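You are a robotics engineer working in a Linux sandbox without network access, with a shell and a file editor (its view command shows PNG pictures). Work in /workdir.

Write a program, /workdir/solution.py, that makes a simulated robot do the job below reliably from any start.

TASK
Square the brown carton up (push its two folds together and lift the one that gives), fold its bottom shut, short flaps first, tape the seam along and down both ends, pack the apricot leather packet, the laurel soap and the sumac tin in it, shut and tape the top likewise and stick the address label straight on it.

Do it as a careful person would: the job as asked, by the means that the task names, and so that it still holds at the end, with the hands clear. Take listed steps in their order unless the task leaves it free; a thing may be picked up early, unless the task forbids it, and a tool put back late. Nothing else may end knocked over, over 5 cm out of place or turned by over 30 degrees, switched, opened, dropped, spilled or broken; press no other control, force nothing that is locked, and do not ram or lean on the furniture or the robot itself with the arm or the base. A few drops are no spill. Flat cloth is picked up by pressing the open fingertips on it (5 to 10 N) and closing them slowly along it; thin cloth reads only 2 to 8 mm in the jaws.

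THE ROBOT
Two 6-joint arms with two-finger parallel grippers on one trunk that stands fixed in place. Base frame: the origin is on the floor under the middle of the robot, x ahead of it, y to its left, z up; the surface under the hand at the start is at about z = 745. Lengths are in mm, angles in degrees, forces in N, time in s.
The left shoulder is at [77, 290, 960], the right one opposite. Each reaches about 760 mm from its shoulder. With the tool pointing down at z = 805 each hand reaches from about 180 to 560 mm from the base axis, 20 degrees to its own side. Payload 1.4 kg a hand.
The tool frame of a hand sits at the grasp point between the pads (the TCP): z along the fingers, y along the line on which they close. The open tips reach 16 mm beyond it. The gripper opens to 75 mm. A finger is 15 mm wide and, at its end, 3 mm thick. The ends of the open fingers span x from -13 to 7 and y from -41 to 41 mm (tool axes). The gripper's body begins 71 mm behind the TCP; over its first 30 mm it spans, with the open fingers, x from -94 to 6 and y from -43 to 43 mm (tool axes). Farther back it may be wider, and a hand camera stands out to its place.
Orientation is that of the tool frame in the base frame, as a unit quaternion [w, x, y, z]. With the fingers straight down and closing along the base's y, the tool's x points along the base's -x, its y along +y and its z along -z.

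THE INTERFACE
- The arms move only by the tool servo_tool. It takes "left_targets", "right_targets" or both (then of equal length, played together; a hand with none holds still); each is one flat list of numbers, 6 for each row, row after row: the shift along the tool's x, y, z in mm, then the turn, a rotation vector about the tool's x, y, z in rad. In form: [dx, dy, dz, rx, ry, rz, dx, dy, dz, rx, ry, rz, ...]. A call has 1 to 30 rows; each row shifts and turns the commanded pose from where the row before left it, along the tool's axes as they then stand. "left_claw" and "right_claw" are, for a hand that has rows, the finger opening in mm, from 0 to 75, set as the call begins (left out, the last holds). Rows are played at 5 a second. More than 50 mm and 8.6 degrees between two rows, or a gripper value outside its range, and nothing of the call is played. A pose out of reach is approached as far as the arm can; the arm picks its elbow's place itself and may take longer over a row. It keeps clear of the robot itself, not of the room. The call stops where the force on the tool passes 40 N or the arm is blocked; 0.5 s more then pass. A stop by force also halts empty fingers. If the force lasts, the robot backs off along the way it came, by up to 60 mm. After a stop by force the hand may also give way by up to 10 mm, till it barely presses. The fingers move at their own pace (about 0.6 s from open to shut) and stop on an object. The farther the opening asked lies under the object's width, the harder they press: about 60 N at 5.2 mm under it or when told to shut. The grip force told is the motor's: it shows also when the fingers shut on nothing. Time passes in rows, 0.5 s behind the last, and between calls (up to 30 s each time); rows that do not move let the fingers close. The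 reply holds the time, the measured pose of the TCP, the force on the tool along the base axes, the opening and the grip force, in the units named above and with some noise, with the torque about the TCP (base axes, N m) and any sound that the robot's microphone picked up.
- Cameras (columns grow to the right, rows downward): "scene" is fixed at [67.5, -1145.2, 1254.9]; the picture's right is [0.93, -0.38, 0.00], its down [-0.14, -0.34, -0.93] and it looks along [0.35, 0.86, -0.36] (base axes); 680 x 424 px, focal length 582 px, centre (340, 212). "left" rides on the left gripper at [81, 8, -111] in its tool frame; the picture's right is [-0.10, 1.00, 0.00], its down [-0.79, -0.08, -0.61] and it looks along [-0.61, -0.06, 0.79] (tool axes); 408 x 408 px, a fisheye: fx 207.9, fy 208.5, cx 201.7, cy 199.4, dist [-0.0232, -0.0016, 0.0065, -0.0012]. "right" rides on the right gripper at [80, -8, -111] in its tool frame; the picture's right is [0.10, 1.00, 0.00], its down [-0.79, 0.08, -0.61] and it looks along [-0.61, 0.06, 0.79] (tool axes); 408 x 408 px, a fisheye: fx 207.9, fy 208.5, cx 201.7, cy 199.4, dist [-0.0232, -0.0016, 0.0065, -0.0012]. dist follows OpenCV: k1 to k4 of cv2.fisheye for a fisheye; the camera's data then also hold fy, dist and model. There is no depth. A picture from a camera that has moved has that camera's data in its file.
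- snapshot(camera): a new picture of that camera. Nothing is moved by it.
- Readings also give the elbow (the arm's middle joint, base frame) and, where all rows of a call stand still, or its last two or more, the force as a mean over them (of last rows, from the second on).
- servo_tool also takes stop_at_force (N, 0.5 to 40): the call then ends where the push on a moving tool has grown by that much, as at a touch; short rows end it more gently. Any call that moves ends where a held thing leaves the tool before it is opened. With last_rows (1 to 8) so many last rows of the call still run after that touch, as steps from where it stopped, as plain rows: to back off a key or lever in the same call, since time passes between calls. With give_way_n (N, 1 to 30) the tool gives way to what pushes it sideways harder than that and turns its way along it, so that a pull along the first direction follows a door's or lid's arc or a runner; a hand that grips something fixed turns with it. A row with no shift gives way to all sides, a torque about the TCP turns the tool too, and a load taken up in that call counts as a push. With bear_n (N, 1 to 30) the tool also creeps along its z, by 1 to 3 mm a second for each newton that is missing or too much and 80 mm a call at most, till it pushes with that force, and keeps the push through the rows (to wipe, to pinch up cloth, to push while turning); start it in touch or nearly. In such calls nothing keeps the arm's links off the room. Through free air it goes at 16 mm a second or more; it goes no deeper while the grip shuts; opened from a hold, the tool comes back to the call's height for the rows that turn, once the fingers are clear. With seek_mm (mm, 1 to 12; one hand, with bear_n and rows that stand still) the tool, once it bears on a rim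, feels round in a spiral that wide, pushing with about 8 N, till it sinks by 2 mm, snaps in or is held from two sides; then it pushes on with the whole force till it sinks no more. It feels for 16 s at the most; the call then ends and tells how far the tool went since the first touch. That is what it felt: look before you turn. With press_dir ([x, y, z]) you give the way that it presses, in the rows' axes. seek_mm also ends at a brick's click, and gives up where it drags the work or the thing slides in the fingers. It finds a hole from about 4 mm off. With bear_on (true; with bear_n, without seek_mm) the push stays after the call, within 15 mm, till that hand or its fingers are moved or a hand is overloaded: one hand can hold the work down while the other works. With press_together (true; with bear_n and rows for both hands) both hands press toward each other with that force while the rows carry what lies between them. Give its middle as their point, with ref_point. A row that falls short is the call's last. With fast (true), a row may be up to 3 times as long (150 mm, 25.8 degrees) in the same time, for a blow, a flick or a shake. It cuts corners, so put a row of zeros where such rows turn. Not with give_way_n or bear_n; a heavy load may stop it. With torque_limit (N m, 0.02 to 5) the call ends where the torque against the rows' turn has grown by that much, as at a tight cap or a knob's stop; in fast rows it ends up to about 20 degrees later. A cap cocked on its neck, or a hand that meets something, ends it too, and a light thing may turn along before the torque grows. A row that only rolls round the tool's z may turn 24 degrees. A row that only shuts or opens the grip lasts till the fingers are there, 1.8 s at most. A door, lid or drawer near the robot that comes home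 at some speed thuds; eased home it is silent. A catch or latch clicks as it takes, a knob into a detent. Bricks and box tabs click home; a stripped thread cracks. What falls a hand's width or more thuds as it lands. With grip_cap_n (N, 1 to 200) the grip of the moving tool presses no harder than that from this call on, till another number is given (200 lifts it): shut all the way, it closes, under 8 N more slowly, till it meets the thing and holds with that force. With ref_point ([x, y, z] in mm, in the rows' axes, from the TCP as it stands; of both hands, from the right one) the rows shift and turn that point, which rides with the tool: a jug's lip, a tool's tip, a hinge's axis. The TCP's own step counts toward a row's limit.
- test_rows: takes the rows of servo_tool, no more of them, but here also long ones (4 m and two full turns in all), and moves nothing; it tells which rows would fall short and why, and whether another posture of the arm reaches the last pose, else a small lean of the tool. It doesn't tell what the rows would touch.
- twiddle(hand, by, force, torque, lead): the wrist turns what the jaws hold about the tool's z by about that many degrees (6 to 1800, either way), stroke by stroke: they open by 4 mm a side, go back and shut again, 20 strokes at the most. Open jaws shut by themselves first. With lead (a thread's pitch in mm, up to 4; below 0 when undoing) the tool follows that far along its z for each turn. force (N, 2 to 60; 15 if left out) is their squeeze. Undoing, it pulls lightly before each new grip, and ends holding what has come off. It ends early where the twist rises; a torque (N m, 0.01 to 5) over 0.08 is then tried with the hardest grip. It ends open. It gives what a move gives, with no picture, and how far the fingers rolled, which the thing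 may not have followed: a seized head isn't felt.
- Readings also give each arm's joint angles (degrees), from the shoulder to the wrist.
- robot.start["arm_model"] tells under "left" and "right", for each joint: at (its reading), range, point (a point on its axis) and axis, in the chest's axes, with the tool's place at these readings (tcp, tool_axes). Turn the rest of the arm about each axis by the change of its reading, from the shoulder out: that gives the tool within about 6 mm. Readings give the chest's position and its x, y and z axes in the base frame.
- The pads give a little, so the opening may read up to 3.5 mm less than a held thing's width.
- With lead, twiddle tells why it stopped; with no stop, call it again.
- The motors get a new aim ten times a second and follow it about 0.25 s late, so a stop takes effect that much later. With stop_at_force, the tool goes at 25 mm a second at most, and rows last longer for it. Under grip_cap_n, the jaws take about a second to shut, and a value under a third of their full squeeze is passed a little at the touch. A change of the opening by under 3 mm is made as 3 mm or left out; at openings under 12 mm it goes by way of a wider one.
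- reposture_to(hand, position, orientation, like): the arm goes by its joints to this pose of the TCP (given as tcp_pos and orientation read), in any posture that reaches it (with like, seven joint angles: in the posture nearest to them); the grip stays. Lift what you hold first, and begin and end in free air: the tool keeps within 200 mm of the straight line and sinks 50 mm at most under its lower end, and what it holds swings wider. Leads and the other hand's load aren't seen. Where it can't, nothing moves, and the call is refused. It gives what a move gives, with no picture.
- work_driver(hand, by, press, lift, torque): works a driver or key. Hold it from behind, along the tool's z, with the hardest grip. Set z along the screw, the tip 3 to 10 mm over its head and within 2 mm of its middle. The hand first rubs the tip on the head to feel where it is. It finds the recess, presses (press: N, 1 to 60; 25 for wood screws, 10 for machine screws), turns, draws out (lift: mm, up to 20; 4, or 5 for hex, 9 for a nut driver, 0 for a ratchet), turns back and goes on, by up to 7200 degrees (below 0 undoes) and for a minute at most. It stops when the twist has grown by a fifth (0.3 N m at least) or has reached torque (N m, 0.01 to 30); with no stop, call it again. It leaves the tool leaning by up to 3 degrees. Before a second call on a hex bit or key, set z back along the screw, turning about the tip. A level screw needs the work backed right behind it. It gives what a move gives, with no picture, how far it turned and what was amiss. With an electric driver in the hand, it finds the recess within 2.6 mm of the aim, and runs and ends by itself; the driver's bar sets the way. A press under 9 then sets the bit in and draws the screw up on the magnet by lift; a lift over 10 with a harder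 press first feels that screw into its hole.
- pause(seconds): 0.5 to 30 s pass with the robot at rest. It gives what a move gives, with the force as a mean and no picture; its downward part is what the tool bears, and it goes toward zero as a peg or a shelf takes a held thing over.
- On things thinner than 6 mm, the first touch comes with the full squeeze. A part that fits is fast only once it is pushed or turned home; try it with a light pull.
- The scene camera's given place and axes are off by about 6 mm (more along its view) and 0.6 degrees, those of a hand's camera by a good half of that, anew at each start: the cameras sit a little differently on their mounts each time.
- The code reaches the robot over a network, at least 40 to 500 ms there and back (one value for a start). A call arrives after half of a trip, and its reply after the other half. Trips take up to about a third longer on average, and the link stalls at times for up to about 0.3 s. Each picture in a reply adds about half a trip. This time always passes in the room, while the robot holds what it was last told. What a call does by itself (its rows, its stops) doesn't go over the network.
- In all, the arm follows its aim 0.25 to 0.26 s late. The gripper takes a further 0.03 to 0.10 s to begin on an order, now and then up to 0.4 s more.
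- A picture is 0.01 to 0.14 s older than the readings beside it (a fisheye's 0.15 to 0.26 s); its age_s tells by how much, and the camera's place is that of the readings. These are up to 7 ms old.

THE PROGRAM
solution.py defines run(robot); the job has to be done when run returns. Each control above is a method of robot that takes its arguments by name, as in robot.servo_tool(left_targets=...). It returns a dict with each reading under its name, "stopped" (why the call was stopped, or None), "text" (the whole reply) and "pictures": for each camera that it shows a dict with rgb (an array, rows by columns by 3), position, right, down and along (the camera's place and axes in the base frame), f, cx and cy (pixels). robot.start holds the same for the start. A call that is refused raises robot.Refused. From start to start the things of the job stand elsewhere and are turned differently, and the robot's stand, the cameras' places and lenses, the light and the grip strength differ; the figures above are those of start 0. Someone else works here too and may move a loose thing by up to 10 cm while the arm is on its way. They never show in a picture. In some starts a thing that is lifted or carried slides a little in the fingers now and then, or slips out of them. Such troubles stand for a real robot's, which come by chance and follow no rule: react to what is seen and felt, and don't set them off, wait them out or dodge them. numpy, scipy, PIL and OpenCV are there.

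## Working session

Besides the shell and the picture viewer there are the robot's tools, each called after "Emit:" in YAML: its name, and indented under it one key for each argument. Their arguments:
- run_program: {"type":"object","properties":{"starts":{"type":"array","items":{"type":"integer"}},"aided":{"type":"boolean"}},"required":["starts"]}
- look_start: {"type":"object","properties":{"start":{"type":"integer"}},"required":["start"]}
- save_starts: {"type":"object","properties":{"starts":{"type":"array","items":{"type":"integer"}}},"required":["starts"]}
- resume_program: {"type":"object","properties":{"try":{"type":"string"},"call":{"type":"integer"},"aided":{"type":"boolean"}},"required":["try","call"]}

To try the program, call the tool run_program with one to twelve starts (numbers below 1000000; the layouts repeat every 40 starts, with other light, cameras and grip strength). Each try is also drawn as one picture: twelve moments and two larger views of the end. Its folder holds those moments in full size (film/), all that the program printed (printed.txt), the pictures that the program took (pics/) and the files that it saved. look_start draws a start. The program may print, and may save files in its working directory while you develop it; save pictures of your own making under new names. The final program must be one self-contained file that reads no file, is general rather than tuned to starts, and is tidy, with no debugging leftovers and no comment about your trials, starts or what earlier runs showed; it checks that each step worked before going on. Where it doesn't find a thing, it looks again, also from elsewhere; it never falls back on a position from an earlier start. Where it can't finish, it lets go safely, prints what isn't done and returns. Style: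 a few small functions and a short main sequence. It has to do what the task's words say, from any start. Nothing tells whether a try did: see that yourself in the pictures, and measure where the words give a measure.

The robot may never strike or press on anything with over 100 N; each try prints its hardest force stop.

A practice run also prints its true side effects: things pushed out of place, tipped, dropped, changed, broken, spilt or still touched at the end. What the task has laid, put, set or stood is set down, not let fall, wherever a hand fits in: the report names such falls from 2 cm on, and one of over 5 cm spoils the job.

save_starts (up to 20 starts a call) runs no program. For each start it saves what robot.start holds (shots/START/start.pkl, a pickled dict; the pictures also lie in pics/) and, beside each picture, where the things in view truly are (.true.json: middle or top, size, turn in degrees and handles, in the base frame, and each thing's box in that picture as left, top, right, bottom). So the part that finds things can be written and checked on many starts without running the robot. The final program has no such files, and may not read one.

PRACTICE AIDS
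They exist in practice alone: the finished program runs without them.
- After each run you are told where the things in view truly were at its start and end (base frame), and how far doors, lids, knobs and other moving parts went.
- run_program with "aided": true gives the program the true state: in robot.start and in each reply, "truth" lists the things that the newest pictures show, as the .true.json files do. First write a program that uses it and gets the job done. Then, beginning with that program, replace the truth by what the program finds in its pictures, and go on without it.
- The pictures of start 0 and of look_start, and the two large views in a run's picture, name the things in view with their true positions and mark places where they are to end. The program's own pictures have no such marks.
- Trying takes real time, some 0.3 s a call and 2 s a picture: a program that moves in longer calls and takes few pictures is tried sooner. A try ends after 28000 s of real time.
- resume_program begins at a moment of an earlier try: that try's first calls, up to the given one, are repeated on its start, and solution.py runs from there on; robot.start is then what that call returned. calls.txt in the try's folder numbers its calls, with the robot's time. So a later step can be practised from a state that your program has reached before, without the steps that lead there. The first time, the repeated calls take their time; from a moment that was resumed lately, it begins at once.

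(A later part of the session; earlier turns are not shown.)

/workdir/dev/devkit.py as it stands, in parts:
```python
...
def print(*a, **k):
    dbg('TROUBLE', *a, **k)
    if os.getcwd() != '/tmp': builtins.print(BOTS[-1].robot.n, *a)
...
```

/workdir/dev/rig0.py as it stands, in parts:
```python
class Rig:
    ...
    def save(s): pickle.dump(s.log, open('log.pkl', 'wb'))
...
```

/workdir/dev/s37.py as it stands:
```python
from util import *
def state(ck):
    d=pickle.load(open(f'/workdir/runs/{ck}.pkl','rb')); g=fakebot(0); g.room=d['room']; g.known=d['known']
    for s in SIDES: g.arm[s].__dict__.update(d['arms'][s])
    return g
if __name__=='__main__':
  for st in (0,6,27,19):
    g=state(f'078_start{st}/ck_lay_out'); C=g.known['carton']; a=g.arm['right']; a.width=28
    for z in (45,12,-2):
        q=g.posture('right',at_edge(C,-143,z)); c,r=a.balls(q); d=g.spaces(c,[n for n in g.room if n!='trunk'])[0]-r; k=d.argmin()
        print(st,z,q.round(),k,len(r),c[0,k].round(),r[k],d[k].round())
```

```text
truly, at the start (base frame, mm): apricot leather packet middle [500.0, 423.0, 760.0], turned -72.0 degrees; brown carton inside top [479.0, 140.0, 823.0], turned -89.0 degrees; laurel soap middle [572.0, -366.0, 766.0], turned 92.0 degrees; sumac tin middle [472.0, -364.0, 763.0], turned 88.0 degrees; address label middle [631.0, 465.0, 825.0], turned -72.0 degrees; red tape gun middle [513.0, -236.0, 779.0], turned 178.0 degrees; tape gun tray middle [510.0, -280.0, 751.0], turned 88.0 degrees; label tray middle [591.0, 452.0, 751.0], turned -72.0 degrees
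truly, at the end (base frame, mm): brown carton middle [408.0, -25.0, 802.0], turned -162.0 degrees; address label middle [361.0, 84.0, 860.0], turned -72.0 degrees; red tape gun middle [503.0, -235.0, 779.0], turned 179.0 degrees; tape gun tray middle [506.0, -278.0, 751.0], turned 89.0 degrees; brown carton back wall middle [355.0, 119.0, 802.0], turned to 92.5 degrees (shut 90.0, open 0.0); brown carton back top flap middle [367.0, 83.0, 858.0], turned to 90.5 degrees (shut 90.0, open 0.0); label tray middle [591.0, 452.0, 751.0], turned -72.0 degrees; brown carton left top flap middle [453.0, 69.0, 849.0], turned to 98.1 degrees (shut 90.0, open 0.0); brown carton left wall middle [488.0, 82.0, 802.0], turned to 87.5 degrees (shut 90.0, open 0.0); label feeder middle [663.0, 475.0, 787.0], turned -72.0 degrees; brown carton right top flap middle [311.0, 26.0, 848.0], turned to 98.7 degrees (shut 90.0, open 0.0); brown carton front top flap middle [397.0, 11.0, 858.0], turned to 90.4 degrees (shut 90.0, open 0.0); brown carton right wall middle [275.0, 13.0, 802.0], turned to 87.5 degrees (shut 90.0, open 0.0); balcony door left sash middle [639.0, 691.0, 1107.0], slid to 0.0 (shut 0.0, open 600.0); brown carton front bottom flap middle [397.0, 11.0, 747.0], turned to 90.0 degrees (shut 90.0, open 0.0)
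truly, parts that move: brown carton back bottom flap turns from 90 (shut) to 0 (open) degrees: 0 at the start, -58.6 to 90.6 on the way, 90 at the end; brown carton front bottom flap turns from 90 (shut) to 0 (open) degrees: 0 at the start, 0 to 90.5 on the way, 90 at the end; brown carton right bottom flap turns from 90 (shut) to 0 (open) degrees: -0 at the start, -0 to 160.1 on the way, 90 at the end; brown carton left bottom flap turns from 90 (shut) to 0 (open) degrees: 0 at the start, 0 to 159.4 on the way, 89.7 at the end; brown carton back wall turns from 90 (shut) to 0 (open) degrees: 178 at the start, 45 to 178 on the way, 92.5 at the end; brown carton left wall turns from 90 (shut) to 0 (open) degrees: 2 at the start, 2 to 135 on the way, 87.5 at the end; brown carton back top flap turns from 90 (shut) to 0 (open) degrees: 0 at the start, -8.3 to 90.6 on the way, 90.5 at the end; brown carton front top flap turns from 90 (shut) to 0 (open) degrees: 0 at the start, -0.9 to 90.5 on the way, 90.4 at the end
Done.

start 1010: the program ran to its end; ended at 1929 s after 765 calls; force stops 0; side effects: none; picture: runs/092_start1010/film.png
truly, at the start (base frame, mm): apricot leather packet middle [448.0, 409.0, 760.0], turned 125.0 degrees; brown carton inside top [376.0, -12.0, 823.0], turned -93.0 degrees; laurel soap middle [427.0, -319.0, 766.0], turned -90.0 degrees; sumac tin middle [527.0, -324.0, 763.0], turned -94.0 degrees; address label middle [335.0, 330.0, 825.0], turned 125.0 degrees; brown carton back bottom flap middle [325.0, -160.0, 756.0], turned to 0.0 degrees (shut 90.0, open 0.0); brown carton left bottom flap middle [338.0, 25.0, 753.0], turned to 0.0 degrees (shut 90.0, open 0.0); brown carton right bottom flap middle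 [328.0, -195.0, 749.0], turned to -0.0 degrees (shut 90.0, open 0.0); brown carton front bottom flap middle [332.0, -10.0, 747.0], turned to 0.0 degrees (shut 90.0, open 0.0); label feeder middle [308.0, 312.0, 787.0], turned 125.0 degrees; brown carton left wall middle [428.0, 21.0, 753.0], turned to 2.0 degrees (shut 90.0, open 0.0); brown carton back wall middle [419.0, -164.0, 756.0], turned to 178.0 degrees (shut 90.0, open 0.0); brown carton left top flap middle [517.0, 16.0, 753.0], turned to 0.0 degrees (shut 90.0, open 0.0); label tray middle [370.0, 355.0, 751.0], turned 125.0 degrees; brown carton back top flap middle [513.0, -169.0, 756.0], turned to 0.0 degrees (shut 90.0, open 0.0); brown carton right top flap middle [507.0, -203.0, 749.0], turned to -0.0 degrees (shut 90.0, open 0.0)
truly, at the end (base frame, mm): brown carton middle [478.0, -127.0, 802.0], turned -168.0 degrees; address label middle [448.0, -16.0, 860.0], turned 102.0 degrees; label feeder middle [308.0, 311.0, 787.0], turned 125.0 degrees; label tray middle [370.0, 355.0, 751.0], turned 125.0 degrees; red tape gun middle [478.0, -451.0, 779.0], turned -5.0 degrees; tape gun tray middle [486.0, -406.0, 751.0], turned -94.0 degrees; balcony door left sash middle [539.0, 591.0, 1107.0], slid to 0.0 (shut 0.0, open 600.0); brown carton front top flap middle [470.0, -90.0, 858.0], turned to 90.5 degrees (shut 90.0, open 0.0); brown carton right top flap middle [386.0, -67.0, 851.0], turned to 95.3 degrees (shut 90.0, open 0.0); brown carton right wall middle [349.0, -76.0, 802.0], turned to 87.5 degrees (shut 90.0, open 0.0); brown carton back top flap middle [447.0, -16.0, 858.0], turned to 90.4 degrees (shut 90.0, open 0.0); brown carton front bottom flap middle [470.0, -90.0, 747.0],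 turned to 90.0 degrees (shut 90.0, open 0.0); brown carton left top flap middle [531.0, -38.0, 848.0], turned to 98.7 degrees (shut 90.0, open 0.0); brown carton back wall middle [439.0, 22.0, 802.0], turned to 92.5 degrees (shut 90.0, open 0.0); brown carton left wall middle [568.0, -29.0, 802.0], turned to 87.5 degrees (shut 90.0, open 0.0)
truly, parts that move: brown carton back bottom flap turns from 90 (shut) to 0 (open) degrees: 0 at the start, -60.4 to 90.5 on the way, 90 at the end; brown carton left bottom flap turns from 90 (shut) to 0 (open) degrees: 0 at the start, 0 to 150.5 on the way, 89.7 at the end; brown carton right bottom flap turns from 90 (shut) to 0 (open) degrees: -0 at the start, -0 to 161.5 on the way, 89.7 at the end; brown carton front bottom flap turns from 90 (shut) to 0 (open) degrees: 0 at the start, 0 to 90.4 on the way, 90 at the end; brown carton left wall turns from 90 (shut) to 0 (open) degrees: 2 at the start, 2 to 135 on the way, 87.5 at the end; brown carton back wall turns from 90 (shut) to 0 (open) degrees: 178 at the start, 45 to 178 on the way, 92.5 at the end; brown carton left top flap turns from 90 (shut) to 0 (open) degrees: 0 at the start, -2.3 to 162.1 on the way, 98.7 at the end; brown carton back top flap turns from 90 (shut) to 0 (open) degrees: 0 at the start, -8 to 90.5 on the way, 90.4 at the end
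hook_flap: the fingers do not get under the flap
Done.

start 1011: the program ran to its end; ended at 2152 s after 855 calls; force stops 0; side effects: none; picture: runs/092_start1011/film.png
truly, at the start (base frame, mm): apricot leather packet middle [543.0, 440.0, 760.0], turned -94.0 degrees; brown carton inside top [406.0, 134.0, 823.0], turned -103.0 degrees; laurel soap middle [522.0, -385.0, 766.0], turned 78.0 degrees; sumac tin middle [425.0, -359.0, 763.0], turned 74.0 degrees; address label middle [680.0, 429.0, 825.0], turned -94.0 degrees; brown carton left bottom flap middle [375.0, 177.0, 753.0], turned to 0.0 degrees (shut 90.0, open 0.0); brown carton front bottom flap middle [363.0, 144.0, 747.0], turned to 0.0 degrees (shut 90.0, open 0.0); brown carton left wall middle [462.0, 157.0, 753.0], turned to 2.0 degrees (shut 90.0, open 0.0); brown carton back bottom flap middle [329.0, -2.0, 756.0], turned to 0.0 degrees (shut 90.0, open 0.0); brown carton right bottom flap middle [325.0, -37.0, 749.0], turned to -0.0 degrees (shut 90.0, open 0.0); brown carton back wall middle [420.0, -23.0, 756.0], turned to 178.0 degrees (shut 90.0, open 0.0); red tape gun middle [495.0, -245.0, 779.0], turned 164.0 degrees; tape gun tray middle [482.0, -287.0, 751.0], turned 74.0 degrees; brown carton left top flap middle [550.0, 136.0, 753.0], turned to 0.0 degrees (shut 90.0, open 0.0); brown carton front top flap middle [546.0, 101.0, 747.0], turned to 0.0 degrees (shut 90.0, open 0.0); brown carton back top flap middle [512.0, -45.0, 756.0], turned to 0.0 degrees (shut 90.0, open 0.0)
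truly, at the end (base frame, mm): brown carton middle [433.0, -36.0, 802.0], turned -162.0 degrees; address label middle [393.0, 73.0, 861.0], turned -70.0 degrees; red tape gun middle [505.0, -254.0, 779.0], turned 172.0 degrees; tape gun tray middle [480.0, -284.0, 751.0], turned 76.0 degrees; brown carton back wall middle [381.0, 108.0, 802.0], turned to 92.1 degrees (shut 90.0, open 0.0); brown carton back top flap middle [393.0, 72.0, 858.0], turned to 90.5 degrees (shut 90.0, open 0.0); brown carton left top flap middle [478.0, 57.0, 849.0], turned to 97.7 degrees (shut 90.0, open 0.0); label tray middle [637.0, 432.0, 751.0], turned -94.0 degrees; brown carton left wall middle [513.0, 70.0, 802.0], turned to 87.9 degrees (shut 90.0, open 0.0); brown carton right top flap middle [336.0, 15.0, 851.0], turned to 94.8 degrees (shut 90.0, open 0.0); brown carton front top flap middle [421.0, 0.0, 858.0], turned to 90.5 degrees (shut 90.0, open 0.0); label feeder middle [713.0, 426.0, 787.0], turned -94.0 degrees; balcony door left sash middle [639.0, 691.0, 1107.0], slid to 0.0 (shut 0.0, open 600.0); brown carton right wall middle [300.0, 2.0, 802.0], turned to 87.9 degrees (shut 90.0, open 0.0)
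truly, parts that move: brown carton left bottom flap turns from 90 (shut) to 0 (open) degrees: 0 at the start, 0 to 155.6 on the way, 89.7 at the end; brown carton front bottom flap turns from 90 (shut) to 0 (open) degrees: 0 at the start, 0 to 90.5 on the way, 90 at the end; brown carton left wall turns from 90 (shut) to 0 (open) degrees: 2 at the start, 2 to 135 on the way, 87.9 at the end; brown carton back bottom flap turns from 90 (shut) to 0 (open) degrees: 0 at the start, -58.5 to 90.7 on the way, 90 at the end; brown carton right bottom flap turns from 90 (shut) to 0 (open) degrees: -0 at the start, -0.1 to 164.3 on the way, 89.7 at the end; brown carton back wall turns from 90 (shut) to 0 (open) degrees: 178 at the start, 45 to 178 on the way, 92.1 at the end; brown carton left top flap turns from 90 (shut) to 0 (open) degrees: 0 at the start, -3.4 to 160.6 on the way, 97.7 at the end; brown carton front top flap turns from 90 (shut) to 0 (open) degrees: 0 at the start, -1 to 90.6 on the way, 90.5 at the end
Done.
```

```bash
cd /workdir; cp solution.py dev/final_092.py; ls runs/092_start1006 runs/092_start1006/film; ls runs/092_start1006/pics | wc -l;  ls runs/092_start1006/pics | tail -8; cat dev/s43.py; python3 -c "
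from PIL import Image;import glob
print([ (f.split('/')[-1],Image.open(f).size) for f in sorted(glob.glob('runs/092_start1006/film/*'))], Image.open('runs/092_start1006/film.png').size)"
```

```text
runs/092_start1006:
calls.txt
film
film.png
pics
printed.txt
solution.py

runs/092_start1006/film:
00_0s.png
01_50s.png
02_120s.png
03_192s.png
04_296s.png
05_420s.png
06_694s.png
07_912s.png
08_1125s.png
09_1395s.png
10_1650s.png
11_1937s.png
242
820_right.json
820_right.png
822_right.json
822_right.png
825_right.json
825_right.png
827_right.json
827_right.png
from s37 import *
import sys
def ends(runs):
    ims=[]
    for r in runs:
        try: V,arms,_=load(r)
        except Exception as e: print(r,e); continue
        ck=sorted(glob.glob(f'/workdir/runs/{r}/ck_*'),key=os.path.getmtime)[-1]; B=pickle.load(open(ck,'rb'))['known']['box']
        I=[v for v in V if getattr(v,'tag','')=='inspect']
        if len(I)<3: print(r,len(I)); continue
        F=[B@pose([-113.6,0,0],axes([-1,0,0],[0,-1,0])),B@pose([113.6,0,0],axes([1,0,0],[0,1,0])),B@pose([0,0,59],rz(-90))]
        row=[ortho(v,T,-60,60,-70,70,0,res=.8,step=20) for v,T in zip(I[:2],F)]+[ortho(I[2],B@pose([0,0,59]),-125,125,-88,87,0,res=1,step=200)]
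        ims.append(label(np.hstack([i[:175] for i in row]),r[4:]))
    save(grid(ims,3))
ends([os.path.basename(d) for d in sorted(glob.glob(f'/workdir/runs/{sys.argv[1]}_*'))])
[('00_0s.png', (640, 400)), ('01_50s.png', (640, 400)), ('02_120s.png', (640, 400)), ('03_192s.png', (640, 400)), ('04_296s.png', (640, 400)), ('05_420s.png', (640, 400)), ('06_694s.png', (640, 400)), ('07_912s.png', (640, 400)), ('08_1125s.png', (640, 400)), ('09_1395s.png', (640, 400)), ('10_1650s.png', (640, 400)), ('11_1937s.png', (640, 400))] (1280, 1000)
```

View /workdir/runs/092_start1006/film.png

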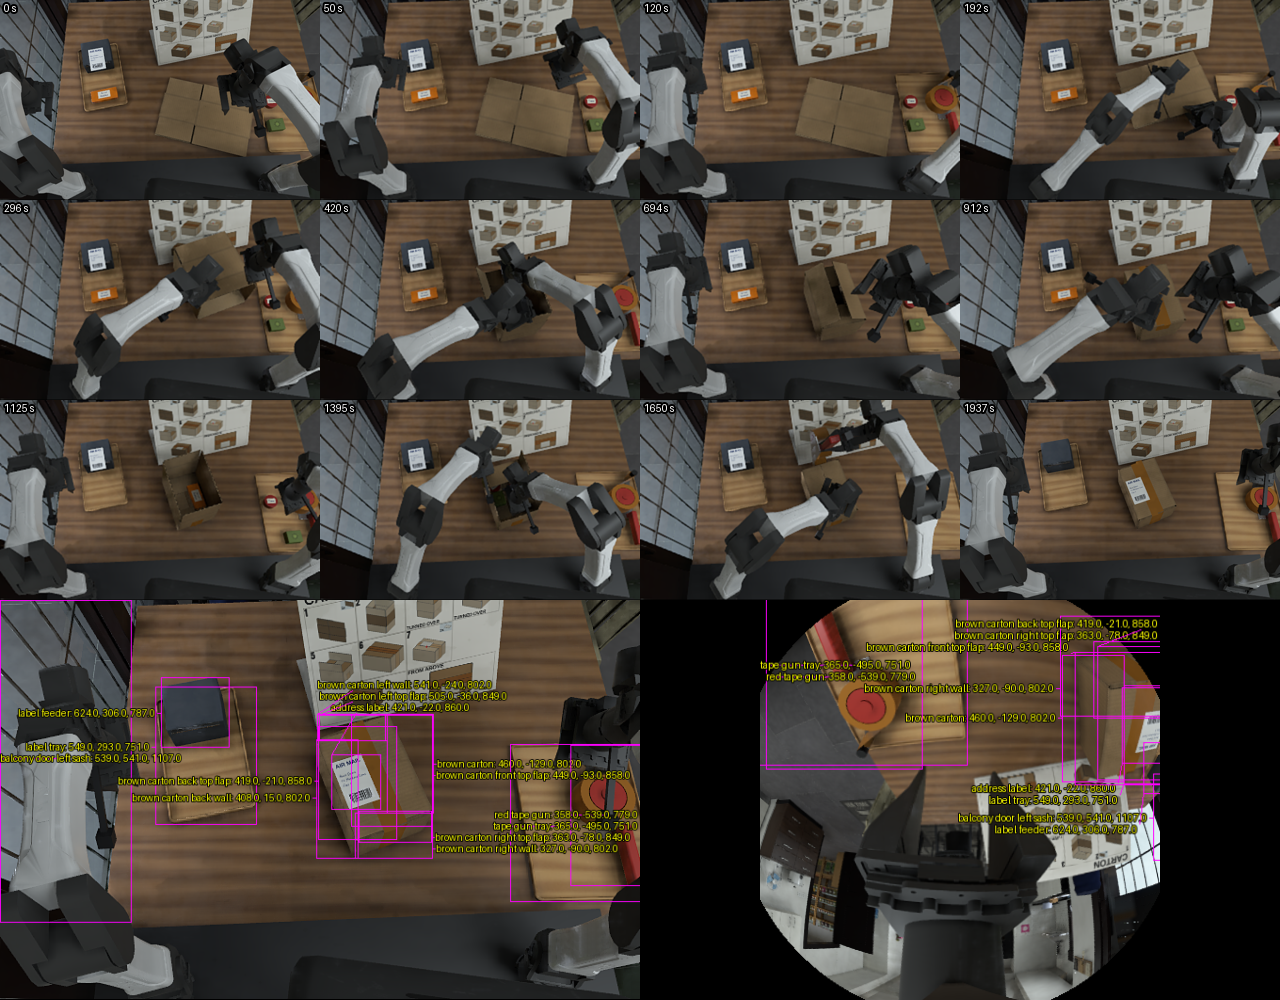

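```bash
cd /workdir; sed -n 620,1080p solution.py
```

```text
    layers, slants = [], []
    for view in views:
        uv, ray = view.pixels(grid).astype(np.float32), view.T[:3, 3] - grid
        seen = cv2.remap(view.clear(), uv, None, cv2.INTER_NEAREST) > 0
        layers.append(np.where(seen[..., None], cv2.remap(shades(view), uv, None, cv2.INTER_LINEAR), np.inf))
        slants.append(np.where(seen, np.hypot(ray[..., 0], ray[..., 1]) / ray[..., 2], np.inf))
    layers = np.sort(np.take_along_axis(np.array(layers), np.argsort(slants, axis=0)[:5, ..., None], 0), axis=0)
    middle = np.isfinite(layers).sum(0, keepdims=True) // 2
    return np.nan_to_num(np.take_along_axis(layers, middle, 0)[0], posinf=-1)


def colours(plan):
    """How well each place of a plan view fits each colour, from 0 to 1."""
    red, yellow, light = np.moveaxis(plan, -1, 0)

    def every(*excess):
        return np.clip(0.5 + 5 * np.min(excess, axis=0), 0, 1)

    return {"red": every(red - 0.35, 0.1 - yellow), "green": every(-0.18 - red, yellow + 0.1),
            "orange": every(red - 0.05, yellow - 0.2), "white": every(light - 0.4, -0.15 - yellow),
            "black": every(-0.1 - red, -0.2 - yellow, 0.05 - light, light + 0.99),
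            "wood": every(red + 0.12, yellow + 0.18),
            "card": every(light / 2 - 1.5 * red + 0.04, 0.55 - light, red + 0.2, 0.2 - np.abs(yellow))}


def spot(views, z, patches, yaws, near=(480, 0), reach=(330, 680)):
    """Where a pattern of patches (colour, weight, x, y, length, width) fits the level z best, and how well."""
    xs, ys = (np.arange(c - r, c + r, 4.0) for c, r in zip(near, reach))
    maps = colours(plan_view(views, pose(z * UP), xs, ys))
    size = int(max(np.hypot(abs(x) + a / 2, abs(y) + (b or a) / 2) for _, _, x, y, a, b in patches) / 4) + 1
    cells = 4.0 * (np.indices((2 * size + 1,) * 2).transpose(1, 2, 0) - size)
    best = (-1, None)
    for yaw in yaws:
        score = 0
        for colour, weight, x, y, a, b in patches:
            off = np.abs(cells @ rz(yaw)[:2, :2] - [x, y])
            inside = (off <= [a / 2, b / 2]).all(-1) if b else np.linalg.norm(off, axis=-1) <= a / 2
            score += weight * cv2.filter2D(maps[colour], -1, inside / inside.sum(), borderType=cv2.BORDER_CONSTANT)
        i, j = np.unravel_index(score.argmax(), score.shape)
        if score[i, j] > best[0]:
            best = score[i, j], pose([xs[i], ys[j], TABLE], rz(yaw))
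    return best


def outline(parts):
    """Points along the edges of blocks and of discs (which have two sizes only), and the edges' directions."""
    points, ways = [], []
    for T, half in parts:
        if len(half) == 2:
            turns = np.linspace(0, 2 * np.pi, int(half[0] * 0.6) + 8, endpoint=False)
            way = np.column_stack([-np.sin(turns), np.cos(turns), 0 * turns])
            local = np.column_stack([half[0] * np.cos(turns), half[0] * np.sin(turns), half[1] + 0 * turns])
        else:
            rows = [(np.roll([s, b, c], k) * half, np.eye(3)[k]) for k in range(3)
                    for s in np.linspace(-1, 1, int(half[k] / 7) + 2)[1:-1]
                    for b in ((-1, 1) if half[k - 2] > 2 else (1,)) for c in ((-1, 1) if half[k - 1] > 2 else (1,))]
            local, way = map(np.array, zip(*rows))
        points.append(at(T, local))
        ways.append(way @ T[:3, :3].T)
    return np.vstack(points), np.vstack(ways)


def visible(view, points, parts):
    """Which points the view shows, with the parts in the way."""
    uv = np.clip(view.pixels(points).round().astype(int), 0, np.array(view.rgb.shape[1::-1]) - 1)
    seen = cv2.erode(view.clear(), np.ones((7, 7), np.uint8), borderValue=0)[uv[:, 1], uv[:, 0]] > 0
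    for T, half in parts:
        half = np.maximum(np.r_[[0.75 * half[0]] * 2, half[1]] if len(half) == 2 else half - 0.7, 0.01)
        eye, ends = at(inv(T), view.T[:3, 3]), at(inv(T), points)
        hits = np.sort((np.array([-half, half])[:, None] - eye) / (ends - eye + 1e-9), axis=0)
        seen &= ~((hits[0].max(1) < hits[1].min(1)) & (hits[0].max(1) < 0.995))
    return seen


def edge_profiles(view, parts, points, ways, spread):
    """For each seen point: the edge strength across its edge, and how the model's numbers move it along that."""
    seen = visible(view, points[0], parts)
    uv = view.pixels(points[:, seen])
    along = view.pixels(points[0, seen] + ways[seen]) - uv[0]
    along /= np.linalg.norm(along, axis=1, keepdims=True) + 1e-9
    across = along[:, ::-1] * [1, -1]
    moves = ((uv[1:] - uv[0]) * across).sum(-1).T * 10
    step = np.maximum(np.linalg.norm(moves * spread, axis=1) / 7, 0.4)[:, None]
    if not seen.any():
        return np.zeros((0, 41)), moves
    line = uv[0, :, None] + (step * np.arange(-21, 22))[..., None] * across[:, None]
    logs = np.log(view.rgb.astype(np.float32) + 25)
    cut = sum(cv2.remap(logs, (line + k * along[:, None]).astype(np.float32), None, cv2.INTER_LINEAR)
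              for k in (-2, -1, 0, 1, 2)) / 5
    change = cut[:, 2:] - cut[:, :-2]
    strength = np.linalg.norm(change - 0.5 * change.mean(-1, keepdims=True), axis=-1)
    return strength / (strength.max(1, keepdims=True) + 0.025), moves / step


def fit(views, model, spread):
    """The numbers, from zero within about their spread, that lay the model on the pictures' edges, and how well."""
    rng, spread = np.random.default_rng(0), np.array(spread, float)
    x = np.zeros(len(spread))
    for scale in (1, 0.5, 0.22, 0.1, 0.04):
        parts = model(x)
        points = np.array([outline(model(x + d))[0] for d in np.vstack([0 * x, 0.1 * np.eye(len(x))])])
        ways = outline(parts)[1]
        profiles, moves = map(np.vstack, zip(*[edge_profiles(v, parts, points, ways, scale * spread) for v in views]))
        if len(profiles) < 8:
            return x, 0.0
        pick = rng.permutation(len(profiles))[:900]
        profiles, moves, rows = profiles[pick], moves[pick], np.arange(len(pick))
        mean, cover = 0 * x, np.diag((1.3 * scale * spread) ** 2)
        for _ in range(10):
            tries = rng.multivariate_normal(mean, cover, 500)
            where = np.clip(20 + tries @ moves.T, 0, 39.99)
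            cell, part = where.astype(int), where % 1
            score = (profiles[rows, cell] * (1 - part) + profiles[rows, cell + 1] * part).mean(1)
            best = np.argsort(0.004 * (((x + tries) / spread) ** 2).sum(1) - score)[:40]
            mean, cover = tries[best].mean(0), 0.8 * np.cov(tries[best].T) + 0.2 * cover
        x = x + mean
    return x, score[best].mean()


def moved(T, x):
    """T shifted by x[0], x[1] and x[3] along the base's axes and turned by x[2] about the vertical."""
    return pose(T[:3, 3] + [x[0], x[1], x[3]], rz(x[2]) @ T[:3, :3])


def locate(views, T, parts, spread=(8, 8, 5, 3)):
    """Refines the pose of a rigid thing that stands level."""
    x, quality = fit(views, lambda x: [(moved(T, x) @ P, half) for P, half in parts], spread)
    return moved(T, x), quality


def search(views, T, parts, more=()):
    """Like locate, for a thing that may stand a hand's width from where it is expected, or near some more poses."""
    ring = [shifted(T, rz(angle) @ [far, 0, 0]) for far, step in ((0, 360), (55, 60), (105, 36))
            for angle in range(0, 360, step)]
    return max((locate(views, T, parts, (22, 22, 9, 2)) for T in [*ring, *more]), key=lambda pair: pair[1])


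def lying(x, y, top, *size):
    """A block or a disc (diameter, height) with its top at this height."""
    return block(pose([x, y, top - size[-1] / 2]), *size)


# Each thing has its origin on the table: the level and pattern to spot it by, the turns to try, and its parts.
THINGS = {
    "carton": (8, [("card", 2.6, 75, 0, 370, 262), ("card", -1.6, 75, 0, 430, 322)], range(-135, -44, 4),
               [lying(75, 0, 11, 370, 262, 0), *[lying(40, v, 11, 0, 70, 0) for v in (-95, 95)]]),
    "soap": (37, [("green", 1.5, 0, 0, 58, 46), ("green", -0.5, 0, 0, 80, 70)], range(0, 180, 10),
             [lying(0, 0, 37, 58, 46, 32)]),
    "tin": (31, [("red", 1.5, 0, 0, 54, 0), ("red", -1.2, 0, 0, 90, 0), ("white", 0.7, 0, 0, 20, 0),
                 ("white", -0.7, 0, 0, 90, 0)], [0], [lying(0, 0, 31, 54, 26)]),
    "packet": (25, [("orange", 1.8, 0, 0, 110, 50), ("orange", -1.5, 0, 0, 140, 80), ("white", 0.6, 0, 0, 44, 22),
                    ("white", -0.6, 0, 0, 140, 80)], range(0, 180, 6), [lying(0, 0, 25, 110, 50, 20)]),
    "label": (80, [("white", 1, 0, 0, 62, 100), ("white", -0.6, 0, 0, 110, 150), ("black", 0.7, 0, 37, 120, 110)],
              range(0, 360, 6), [lying(0, 0, 80, 62, 100, 0), lying(0, 37, 79.5, 120, 110, 75)]),
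    "gun": (50, [("red", 0.7, 0, 0, 70, 0), ("orange", 0.6, 0, 0, 104, 0), ("red", 0.5, -122, -27.5, 125, 24)],
            range(0, 360, 5), [lying(0, 0, 59, 72, 2), lying(0, 0, 59, 104, 50), lying(103, -59, 60, 23, 50),
                               lying(-123, -27.5, 49, 125, 22, 34)]),
}
STAND = [("white", 1, 25, 0, 50, 340), ("white", -1, -25, 0, 50, 340)]
# For each tray: the hand on its side, the things on it, its middle in the frame of the first of them, and its size.
TRAYS = {"gun tray": ("right", ("gun", "soap", "tin"), (-35, 34, 0), (340, 250)),
         "label tray": ("left", ("label", "packet"), (0, -44, 0), (180, 300))}
PARTS = {name: thing[3] for name, thing in THINGS.items()}
PARTS.update({name: [lying(0, 0, 12, *tray[3], 12)] for name, tray in TRAYS.items()})


def find(views, name, **where):
    """Where a thing is, and how sure the colours and the edges are of it."""
    z, patches, yaws, parts = THINGS[name]
    score, T = spot(views, TABLE + z, patches, yaws, **where)
    turns = {"label": (0, 180), "soap": (0, 90)}.get(name, (0,))
    T, quality = max((locate(views, T @ pose(R=rz(about)), parts) for about in turns), key=lambda pair: pair[1])
    return T, score, quality


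def learn_tint(arm, views):
    plan = plan_view([v for v in views if v.arm is arm], pose(TABLE * UP), range(260, 620, 10), range(-300, 400, 10))
    arm.tint = arm.tint + np.median(plan.reshape(-1, 3), axis=0)


# ---------------------------------------------------------------- looking

ITEMS = ("packet", "soap", "tin")
SURVEY = [[0, 9, 99, 72, 90, 0], [2, 33, 68, 78, 90, 80], [10, 23, 91, 58, 125, 32], [5, 0, 112, 26, 135, 80],
          [20, -3, 117, 14, 105, 11], [-8, 12, 104, 44, 90, -20], [38, 22, 88, 58, 97, 38], [36, 14, 96, 52, 80, -55],
          [25, 8, 98, 42, 50, -80], [10, 22, 84, 73, 90, -95], [14, 3, 119, 46, 52, -12], [30, 30, 72, 66, 112, -20]]


def note(bot, name, T):
    """Remembers where a thing lies on the table and keeps the arms off it."""
    bot.known[name] = T = pose([*T[:2, 3], TABLE], T[:3, :3])
    parts = [block(P, *(2 * half[[0, 0, 1]] if len(half) == 2 else 2 * half)) for P, half in PARTS[name]]
    if name == "gun":
        parts.append(block(pose([65, -25, 34], rz(-40)), 100, 40, 52))
    bot.room[name] = [(T @ P, half) for P, half in parts]
    return T


def peek(bot, side, target, distance=270, rolls=(0, 40, -40, 80, -80)):
    """Takes a picture of a place from as steeply above as the hand can get."""
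    def ways():
        inward = (0, -45, 45) if side == "left" else (0, 45, -45)
        for aside, far, tilt, roll in itertools.product(inward, (1, 1.25, 1.5), (0, 15, 30, 45), rolls):
            R = hand(bot.arm[side].bearing(target) + aside, tilt, roll)
            yield [pose(target - R @ (far * distance * unit([-0.26, 0, 0.96]) + [81, 0, -111]), R)]

    bot.go(side, bot.choose(side, ways(), enough=30, least=15)[0], hold=2)
    return bot.look(side)


def look_round(bot, target):
    """Takes two pictures of a place with each hand."""
    views = []
    for side in SIDES:
        if bot.apart(side, bot.arm[side].q)[0] < 120:
            bot.go(other(side), REST)
        views += [peek(bot, side, target, 330, rolls) for rolls in ((70, 50), (-70, -50))]
    return views


def see(bot, side, name):
    """Finds a thing where it was last seen, or else from farther off and round about that place."""
    last, parts = bot.known[name], PARTS[name]
    aim = last[:3, 3] + [max((outline(parts)[0] @ last[0, :3]).max() - 110, 0), 0, 0]
    for far, by in ((260, (0, 0, 0)), (340, (-70, 0, 0)), (340, (0, 150, 0)), (340, (0, -150, 0))):
        try:
            views = [peek(bot, side, aim + by, far, rolls) for rolls in ((40, 20, 0), (-40, -20, 0))]
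        except Trouble:
            continue
        T, score, quality = find(views, name, near=last[:2, 3], reach=(far, far))
        if gap(last, T)[0] < 15:
            T, quality = max((T, quality), locate(views, last, parts), key=lambda pair: pair[1])
        if score > 0.75 and quality > 0.45:
            return note(bot, name, T)
    raise Trouble(f"the {name} is not to be seen")


def survey(bot):
    """Looks over the table from many postures, calibrates the arms on these views and finds the things."""
    views, aside = [], np.array([-6, 0, 0, 0, 0, 8]) * bot.tries
    for k in range(len(SURVEY)):
        bot.swing(left=SURVEY[k - 4] + aside, right=SURVEY[k] + aside, hold=2)
        views += [bot.look(side) for side in SIDES]
    if calibrate(list(bot.arm.values()), views) < 300:
        raise Trouble("the cameras' pictures do not agree")
    for arm in bot.arm.values():
        learn_tint(arm, views)
    found = {name: find(views, name) for name in THINGS}
    for name, (_, score, quality) in found.items():
        if score < 0.4 or quality < 0.38 - 0.04 * bot.tries:
            raise Trouble(f"the {name} is not to be seen")
    level = np.median([T[2, 3] for T, _, _ in found.values()])
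    for arm in bot.arm.values():
        arm.lift(TABLE - level)
    for view in views:
        view.place()
    for name, (T, _, _) in found.items():
        note(bot, name, T)
    survey_room(bot, views)


def survey_room(bot, views):
    """Notes the trays, the stand with the instructions, and from the table's corner the wall and the counter."""
    for name, (_, things, middle, _) in TRAYS.items():
        note(bot, name, locate(views, bot.known[things[0]] @ pose(middle), PARTS[name], (5, 5, 2, 3))[0])
    stand = spot(views, TABLE + 15, STAND, range(-36, 37, 6), near=(690, 0), reach=(170, 450))[1]
    bot.room["stand"] = [block(stand @ pose([0, 0, 0], ry(12)) @ pose([70, 0, 150]), 160, 440, 330)]
    xs, ys = np.arange(100, 700, 4), np.arange(-900, 1000, 4)
    wood = colours(plan_view(views, pose(TABLE * UP), xs, ys))["wood"]
    edge = bot.known["edge"] = ys[np.convolve(wood[xs > 330].mean(0), np.ones(1090 // 4), "valid").argmax()]
    front = xs[np.cumsum(0.4 - wood[:, abs(ys - edge - 220) < 200].mean(1)).argmax()]
    bot.room["wall"] = [block(pose([400, edge + 1090 + 145, 1000]), 1600, 200, 1200),
                        block(pose([front - 400, edge - 95 - 400, 870 - 400]), 800, 800, 800)]


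# ---------------------------------------------------------------- making room

def rim_grips(name):
    """Poses of a hand that pinches a tray's rim, in the tray's frame; those near the middle of a side come first."""
    size = TRAYS[name][3]
    for lean, along, tilt, about, flip in itertools.product((0, 12), (0, 30, -30, 70, -70, 105, -105), (0, 22, 40),
                                                            (0, 90, 180, 270), (0, 180)):
        length, width = size[::-1] if about % 180 else size
        if abs(along) < length / 2 - 25:
            yield pose(R=rz(about)) @ tip([along, width / 2 - 3, 5], rx(-lean) @ hand(flip, tilt), x=3 * (tilt > 0))


def drag_tray(bot, name, to):
    """Pinches a tray's rim, slides the tray with the things on it, and looks where it got to."""
    def ways():
        for grip in rim_grips(name):
            lever = np.cross((T @ grip)[:3, 3] - T[:3, 3], way)[2]
            if abs(lever) < 115 and (T @ grip)[1, 3] > bot.known["edge"] + 10:
                if bot.ease(side, [to @ grip, back(to @ grip, 60)], set(bot.room) - {"trunk", "wall"}) > 10:
                    yield [back(T @ grip, 60), T @ grip]

    side, T = TRAYS[name][0], bot.known[name]
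    way = unit(to[:3, 3] - T[:3, 3])
    bot.go(other(side), REST)
    bot.grip(side, 20 + 5 * bot.tries)
    above, grip = bot.choose(side, ways(), (name, "table"), enough=6, least=-6)
    bot.go(side, above)
    bot.settle(side, back(grip, 25))
    bot.move(**{side: grip, side + "_push": -(3 + bot.tries) * UP}, speed=30, hold=2)
    if not 2 < bot.grip(side, 0, 5) < 12:
        raise Trouble(f"the {name}'s rim is not between the fingers")
    bot.arm[side].carry(name)
    end = to @ inv(T) @ grip
    bot.move(**{side: blend(grip, end, 0.1), side + "_push": 3 * way}, speed=20)
    bot.move(**{side: end}, speed=30, spin=6, hold=3)
    bot.move(**{side: end @ inv(bot.arm[side].true()) @ end}, speed=30, spin=6, hold=3)
    guess = bot.arm[side].true() @ inv(grip) @ T
    let_go(bot, side, 18)
    guess = pose([*guess[:2, 3], TABLE], rz(heading(guess[:3, 0])))
    note_tray(bot, name, guess)
    see_tray(bot, name)


def note_tray(bot, name, T):
    shift = pose([*T[:2, 3], TABLE], T[:3, :3]) @ inv(bot.known[name])
    for thing in {name, *TRAYS[name][1]} & set(bot.room):
        note(bot, thing, shift @ bot.known[thing])


def see_tray(bot, name):
    T = bot.known[name]
    views = [peek(bot, TRAYS[name][0], T[:3, 3], 320, rolls) for rolls in ((40, 20, 0), (-40, -20, 0))]
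    T, quality = search(views, T, PARTS[name], [blend(*bot.known["moves"][name], s) for s in np.linspace(0, 1, 9)])
    if quality < 0.3:
        raise Trouble(f"the {name} is not to be seen")
    note_tray(bot, name, T)


def bring_tray(bot, name, to):
    def astray():
        return np.linalg.norm(at(bot.known[name], rim) - at(to, rim), axis=1).max()

    rim = outline(PARTS[name])[0]
    for allowed in (22, 32):
        if astray() > allowed:
            drag_tray(bot, name, to)
    if astray() > 42:
        raise Trouble(f"the {name} does not slide")


def make_room(bot):
    """Slides the gun's tray aside if it cramps the work, and the other one nearer if the packet is out of reach."""
    known = bot.known
    bot.meet(REST, REST, (0, 0))
    if "moves" not in known:
        known["moves"], T = {}, known["gun tray"]
        if at(T, outline(PARTS["gun tray"])[0])[:, 1].max() > -190:
            square = rz(180 * round(heading(T[:3, 0]) / 180))
            known["moves"]["gun tray"] = T, pose([min(T[0, 3], 470), max(-345, known["edge"] + 55), TABLE], square)
        elif handiness(bot, roomy_place(bot, known["carton"])) < 10:
            known["moves"]["gun tray"] = T, shifted(T, [0, -40, 0])
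        beyond = np.linalg.norm(known["packet"][:2, 3] - [60, 300]) - 520
        if beyond > 25:
            known["moves"]["label tray"] = known["label tray"], shifted(known["label tray"], [-1.1 * beyond, 0, 0])
    for name, (_, to) in known["moves"].items():
        if bot.tries:
            see_tray(bot, name)
        bring_tray(bot, name, to)


def push_carton_aside(bot):
    """Pushes the carton to the left with two fingertips, if the gun's tray or its handle's swing needs the room."""
    known, needed = bot.known, []
    if "box" not in known:
        return
    if "gun tray" in known["moves"]:
        needed.append(at(known["moves"]["gun tray"][0], outline(PARTS["gun tray"])[0])[:, 1].max() + 15)
    if gap(known["rack"], known["gun home"])[1] > 60:
        needed.append(known["gun tray"][1, 3] + 270)
    B, way = known["box"], max(needed, default=-np.inf) - outline(bot.room["carton"])[0][:, 1].min()
    if way > 0:
        (clear, start), by = backstop(bot), (way + 12) * B[:3, 1] / B[1, 1]
        bot.meet(REST, clear, (None, 70))
        bot.move(right=[start, shifted(start, by)], speed=40, hold=2)
        bot.move(right=shifted(start, by - 30 * B[:3, 1]))
        note_box(bot, shifted(B, by), bot.known["upper"])
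        see_box(bot)


def return_trays(bot):
    for name, (home, _) in bot.known.get("moves", {}).items():
        see_tray(bot, name)
        bring_tray(bot, name, home)


# ---------------------------------------------------------------- the carton's shape

# The carton's frame lies in its middle: x along the long walls, z toward the end that is worked on.
WALLS = ("far", "near", "left", "right")
BOARD = 3.6
SHUT = [90] * 4
FINGERS = np.array([(x, k * y, z) for z in np.linspace(16, -58, 16) for k in (-1, 1)
                    for thick in [np.interp(z, [-58, -30, -10, 16], [22, 15, 5, 3])]
                    for x, y in ((5, 0), (z - 22, 0), (5, thick), (z - 22, min(thick, 6)), (max(z - 22, -25), thick))])


def wall(B, name, corner=90.0):
    """A frame in the middle of a wall's inner face, with y outward; corner is the angle between the walls."""
    half = B @ pose(R=rz(180 * (name in ("near", "right"))))
    if name in ("left", "right"):
        return half @ pose(rz(corner) @ [75, 0, 0])
    return half @ pose([110, 0, 0], rz(corner - 180))


def flap(B, name, angle, corner=90.0, end=1):
    """A frame on a flap's outer face at its hinge, with y outward and z along the flap; 90 degrees is shut."""
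    hinge = 55.5 if name in ("left", "right") else 52
    return wall(B, name, corner) @ pose(R=ry(90 - 90 * end)) @ pose([0, 0, hinge], rx(angle)) @ pose([0, BOARD, 0])


def panels(B, upper, lower, corner=90.0):
    """The four walls and the eight flaps, at these angles, as blocks."""
    sizes = (150, 150, 220, 220)
    parts = [block(wall(B, name, corner) @ pose([0, BOARD / 2, 0]), size + 4, BOARD, 111 if size > 200 else 104)
             for name, size in zip(WALLS, sizes)]
    return parts + [block(flap(B, name, angle, corner, end) @ pose([0, -BOARD / 2, 37.5]), size - 6, BOARD, 75)
                    for end, angles in ((1, upper), (-1, lower)) for name, size, angle in zip(WALLS, sizes, angles)]


def faces(B, upper, lower, corner):
    """The carton as it looks: a taped end shows no seam between its long flaps, but the tape's edges."""
    parts = panels(B, upper, lower, corner)
    for k, end, angles in ((6, 1, upper), (10, -1, lower)):
        if list(angles) == SHUT:
            lid = B @ pose(R=ry(90 - 90 * end)) @ pose([0, 0, 55.5 + BOARD / 2])
            parts[k:k + 2] = block(lid, 214, 150, BOARD), block(lid, 226, 48, BOARD)
    return parts


def tube(C, corner):
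    """The frame of a carton that lies on its front wall, whose frame is C."""
    return C @ pose([0, 0, BOARD], rx(90)) @ pose(rz(corner) @ [75, 0, 0])


def touching(F, R, radius, along=0.0, finger=0, opening=0.0):
    """The pose in which one finger (or both, when shut) rests on the flap F with its tip this far from the hinge."""
    points = (FINGERS[finger * FINGERS[:, 1] >= 0] - [-1, 0, 16]) @ (F[:3, :3].T @ R).T
    return tip(at(F, [along, -points[points[:, 2] + radius < 77, 1].min(), radius]), R, y=finger * opening / 2)


# ---------------------------------------------------------------- squaring the carton up

def facing(C, bearing, tilt, roll=0):
    """A hand's orientation, with its bearing counted from the way the lying carton's top points."""
    return C[:3, :3] @ hand(90 + bearing, tilt, roll)


def at_edge(C, tilt, v, z, opening=28):
    """The right hand with its lower fingertip at the near edge of the flat carton C."""
    R = facing(C, np.clip(-70 - heading(C[:3, 0]), 0, 15), tilt, -90)
    return tip(at(C, [115, v, z]), R, y=-np.sign(R[2, 1]) * (opening / 2 + 1.5))


def at_flap(C, dip, radius, corner, bent=None):
    """The right hand on the upper long flap, when that is bent up and the walls have opened to the corner angle."""
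    p = [-35, -55.5, 9] + rx(bent or -dip) @ [0, -radius, 0] + ry(-corner) @ [150, 0, 0]
```

```bash
cd /workdir; python3 - <<'P'
from PIL import Image, ImageDraw
import glob
S=Image.new('RGB',(4*400,3*400))
for i,r in enumerate(sorted(glob.glob('runs/092_*'))):
    im=Image.open(sorted(glob.glob(r+'/film/*'))[-1]).convert('RGB')
    im=im.crop((230,50,490,310)).resize((400,400),Image.LANCZOS); ImageDraw.Draw(im).text((4,4),r[9:],fill='yellow')
    S.paste(im,(i%4*400,i//4*400))
S.save('v/a.png')
P
sed -n 1,12p runs/092_start1006/calls.txt | cut -c1-200
```

```text
1 5.3 s servo_tool
2 5.6 s snapshot
3 6.1 s snapshot
4 9.7 s servo_tool
5 9.9 s snapshot
6 10.4 s snapshot
7 14.2 s servo_tool
8 14.5 s snapshot
9 14.9 s snapshot
10 19.5 s servo_tool
11 19.8 s snapshot
12 20.2 s snapshot
```

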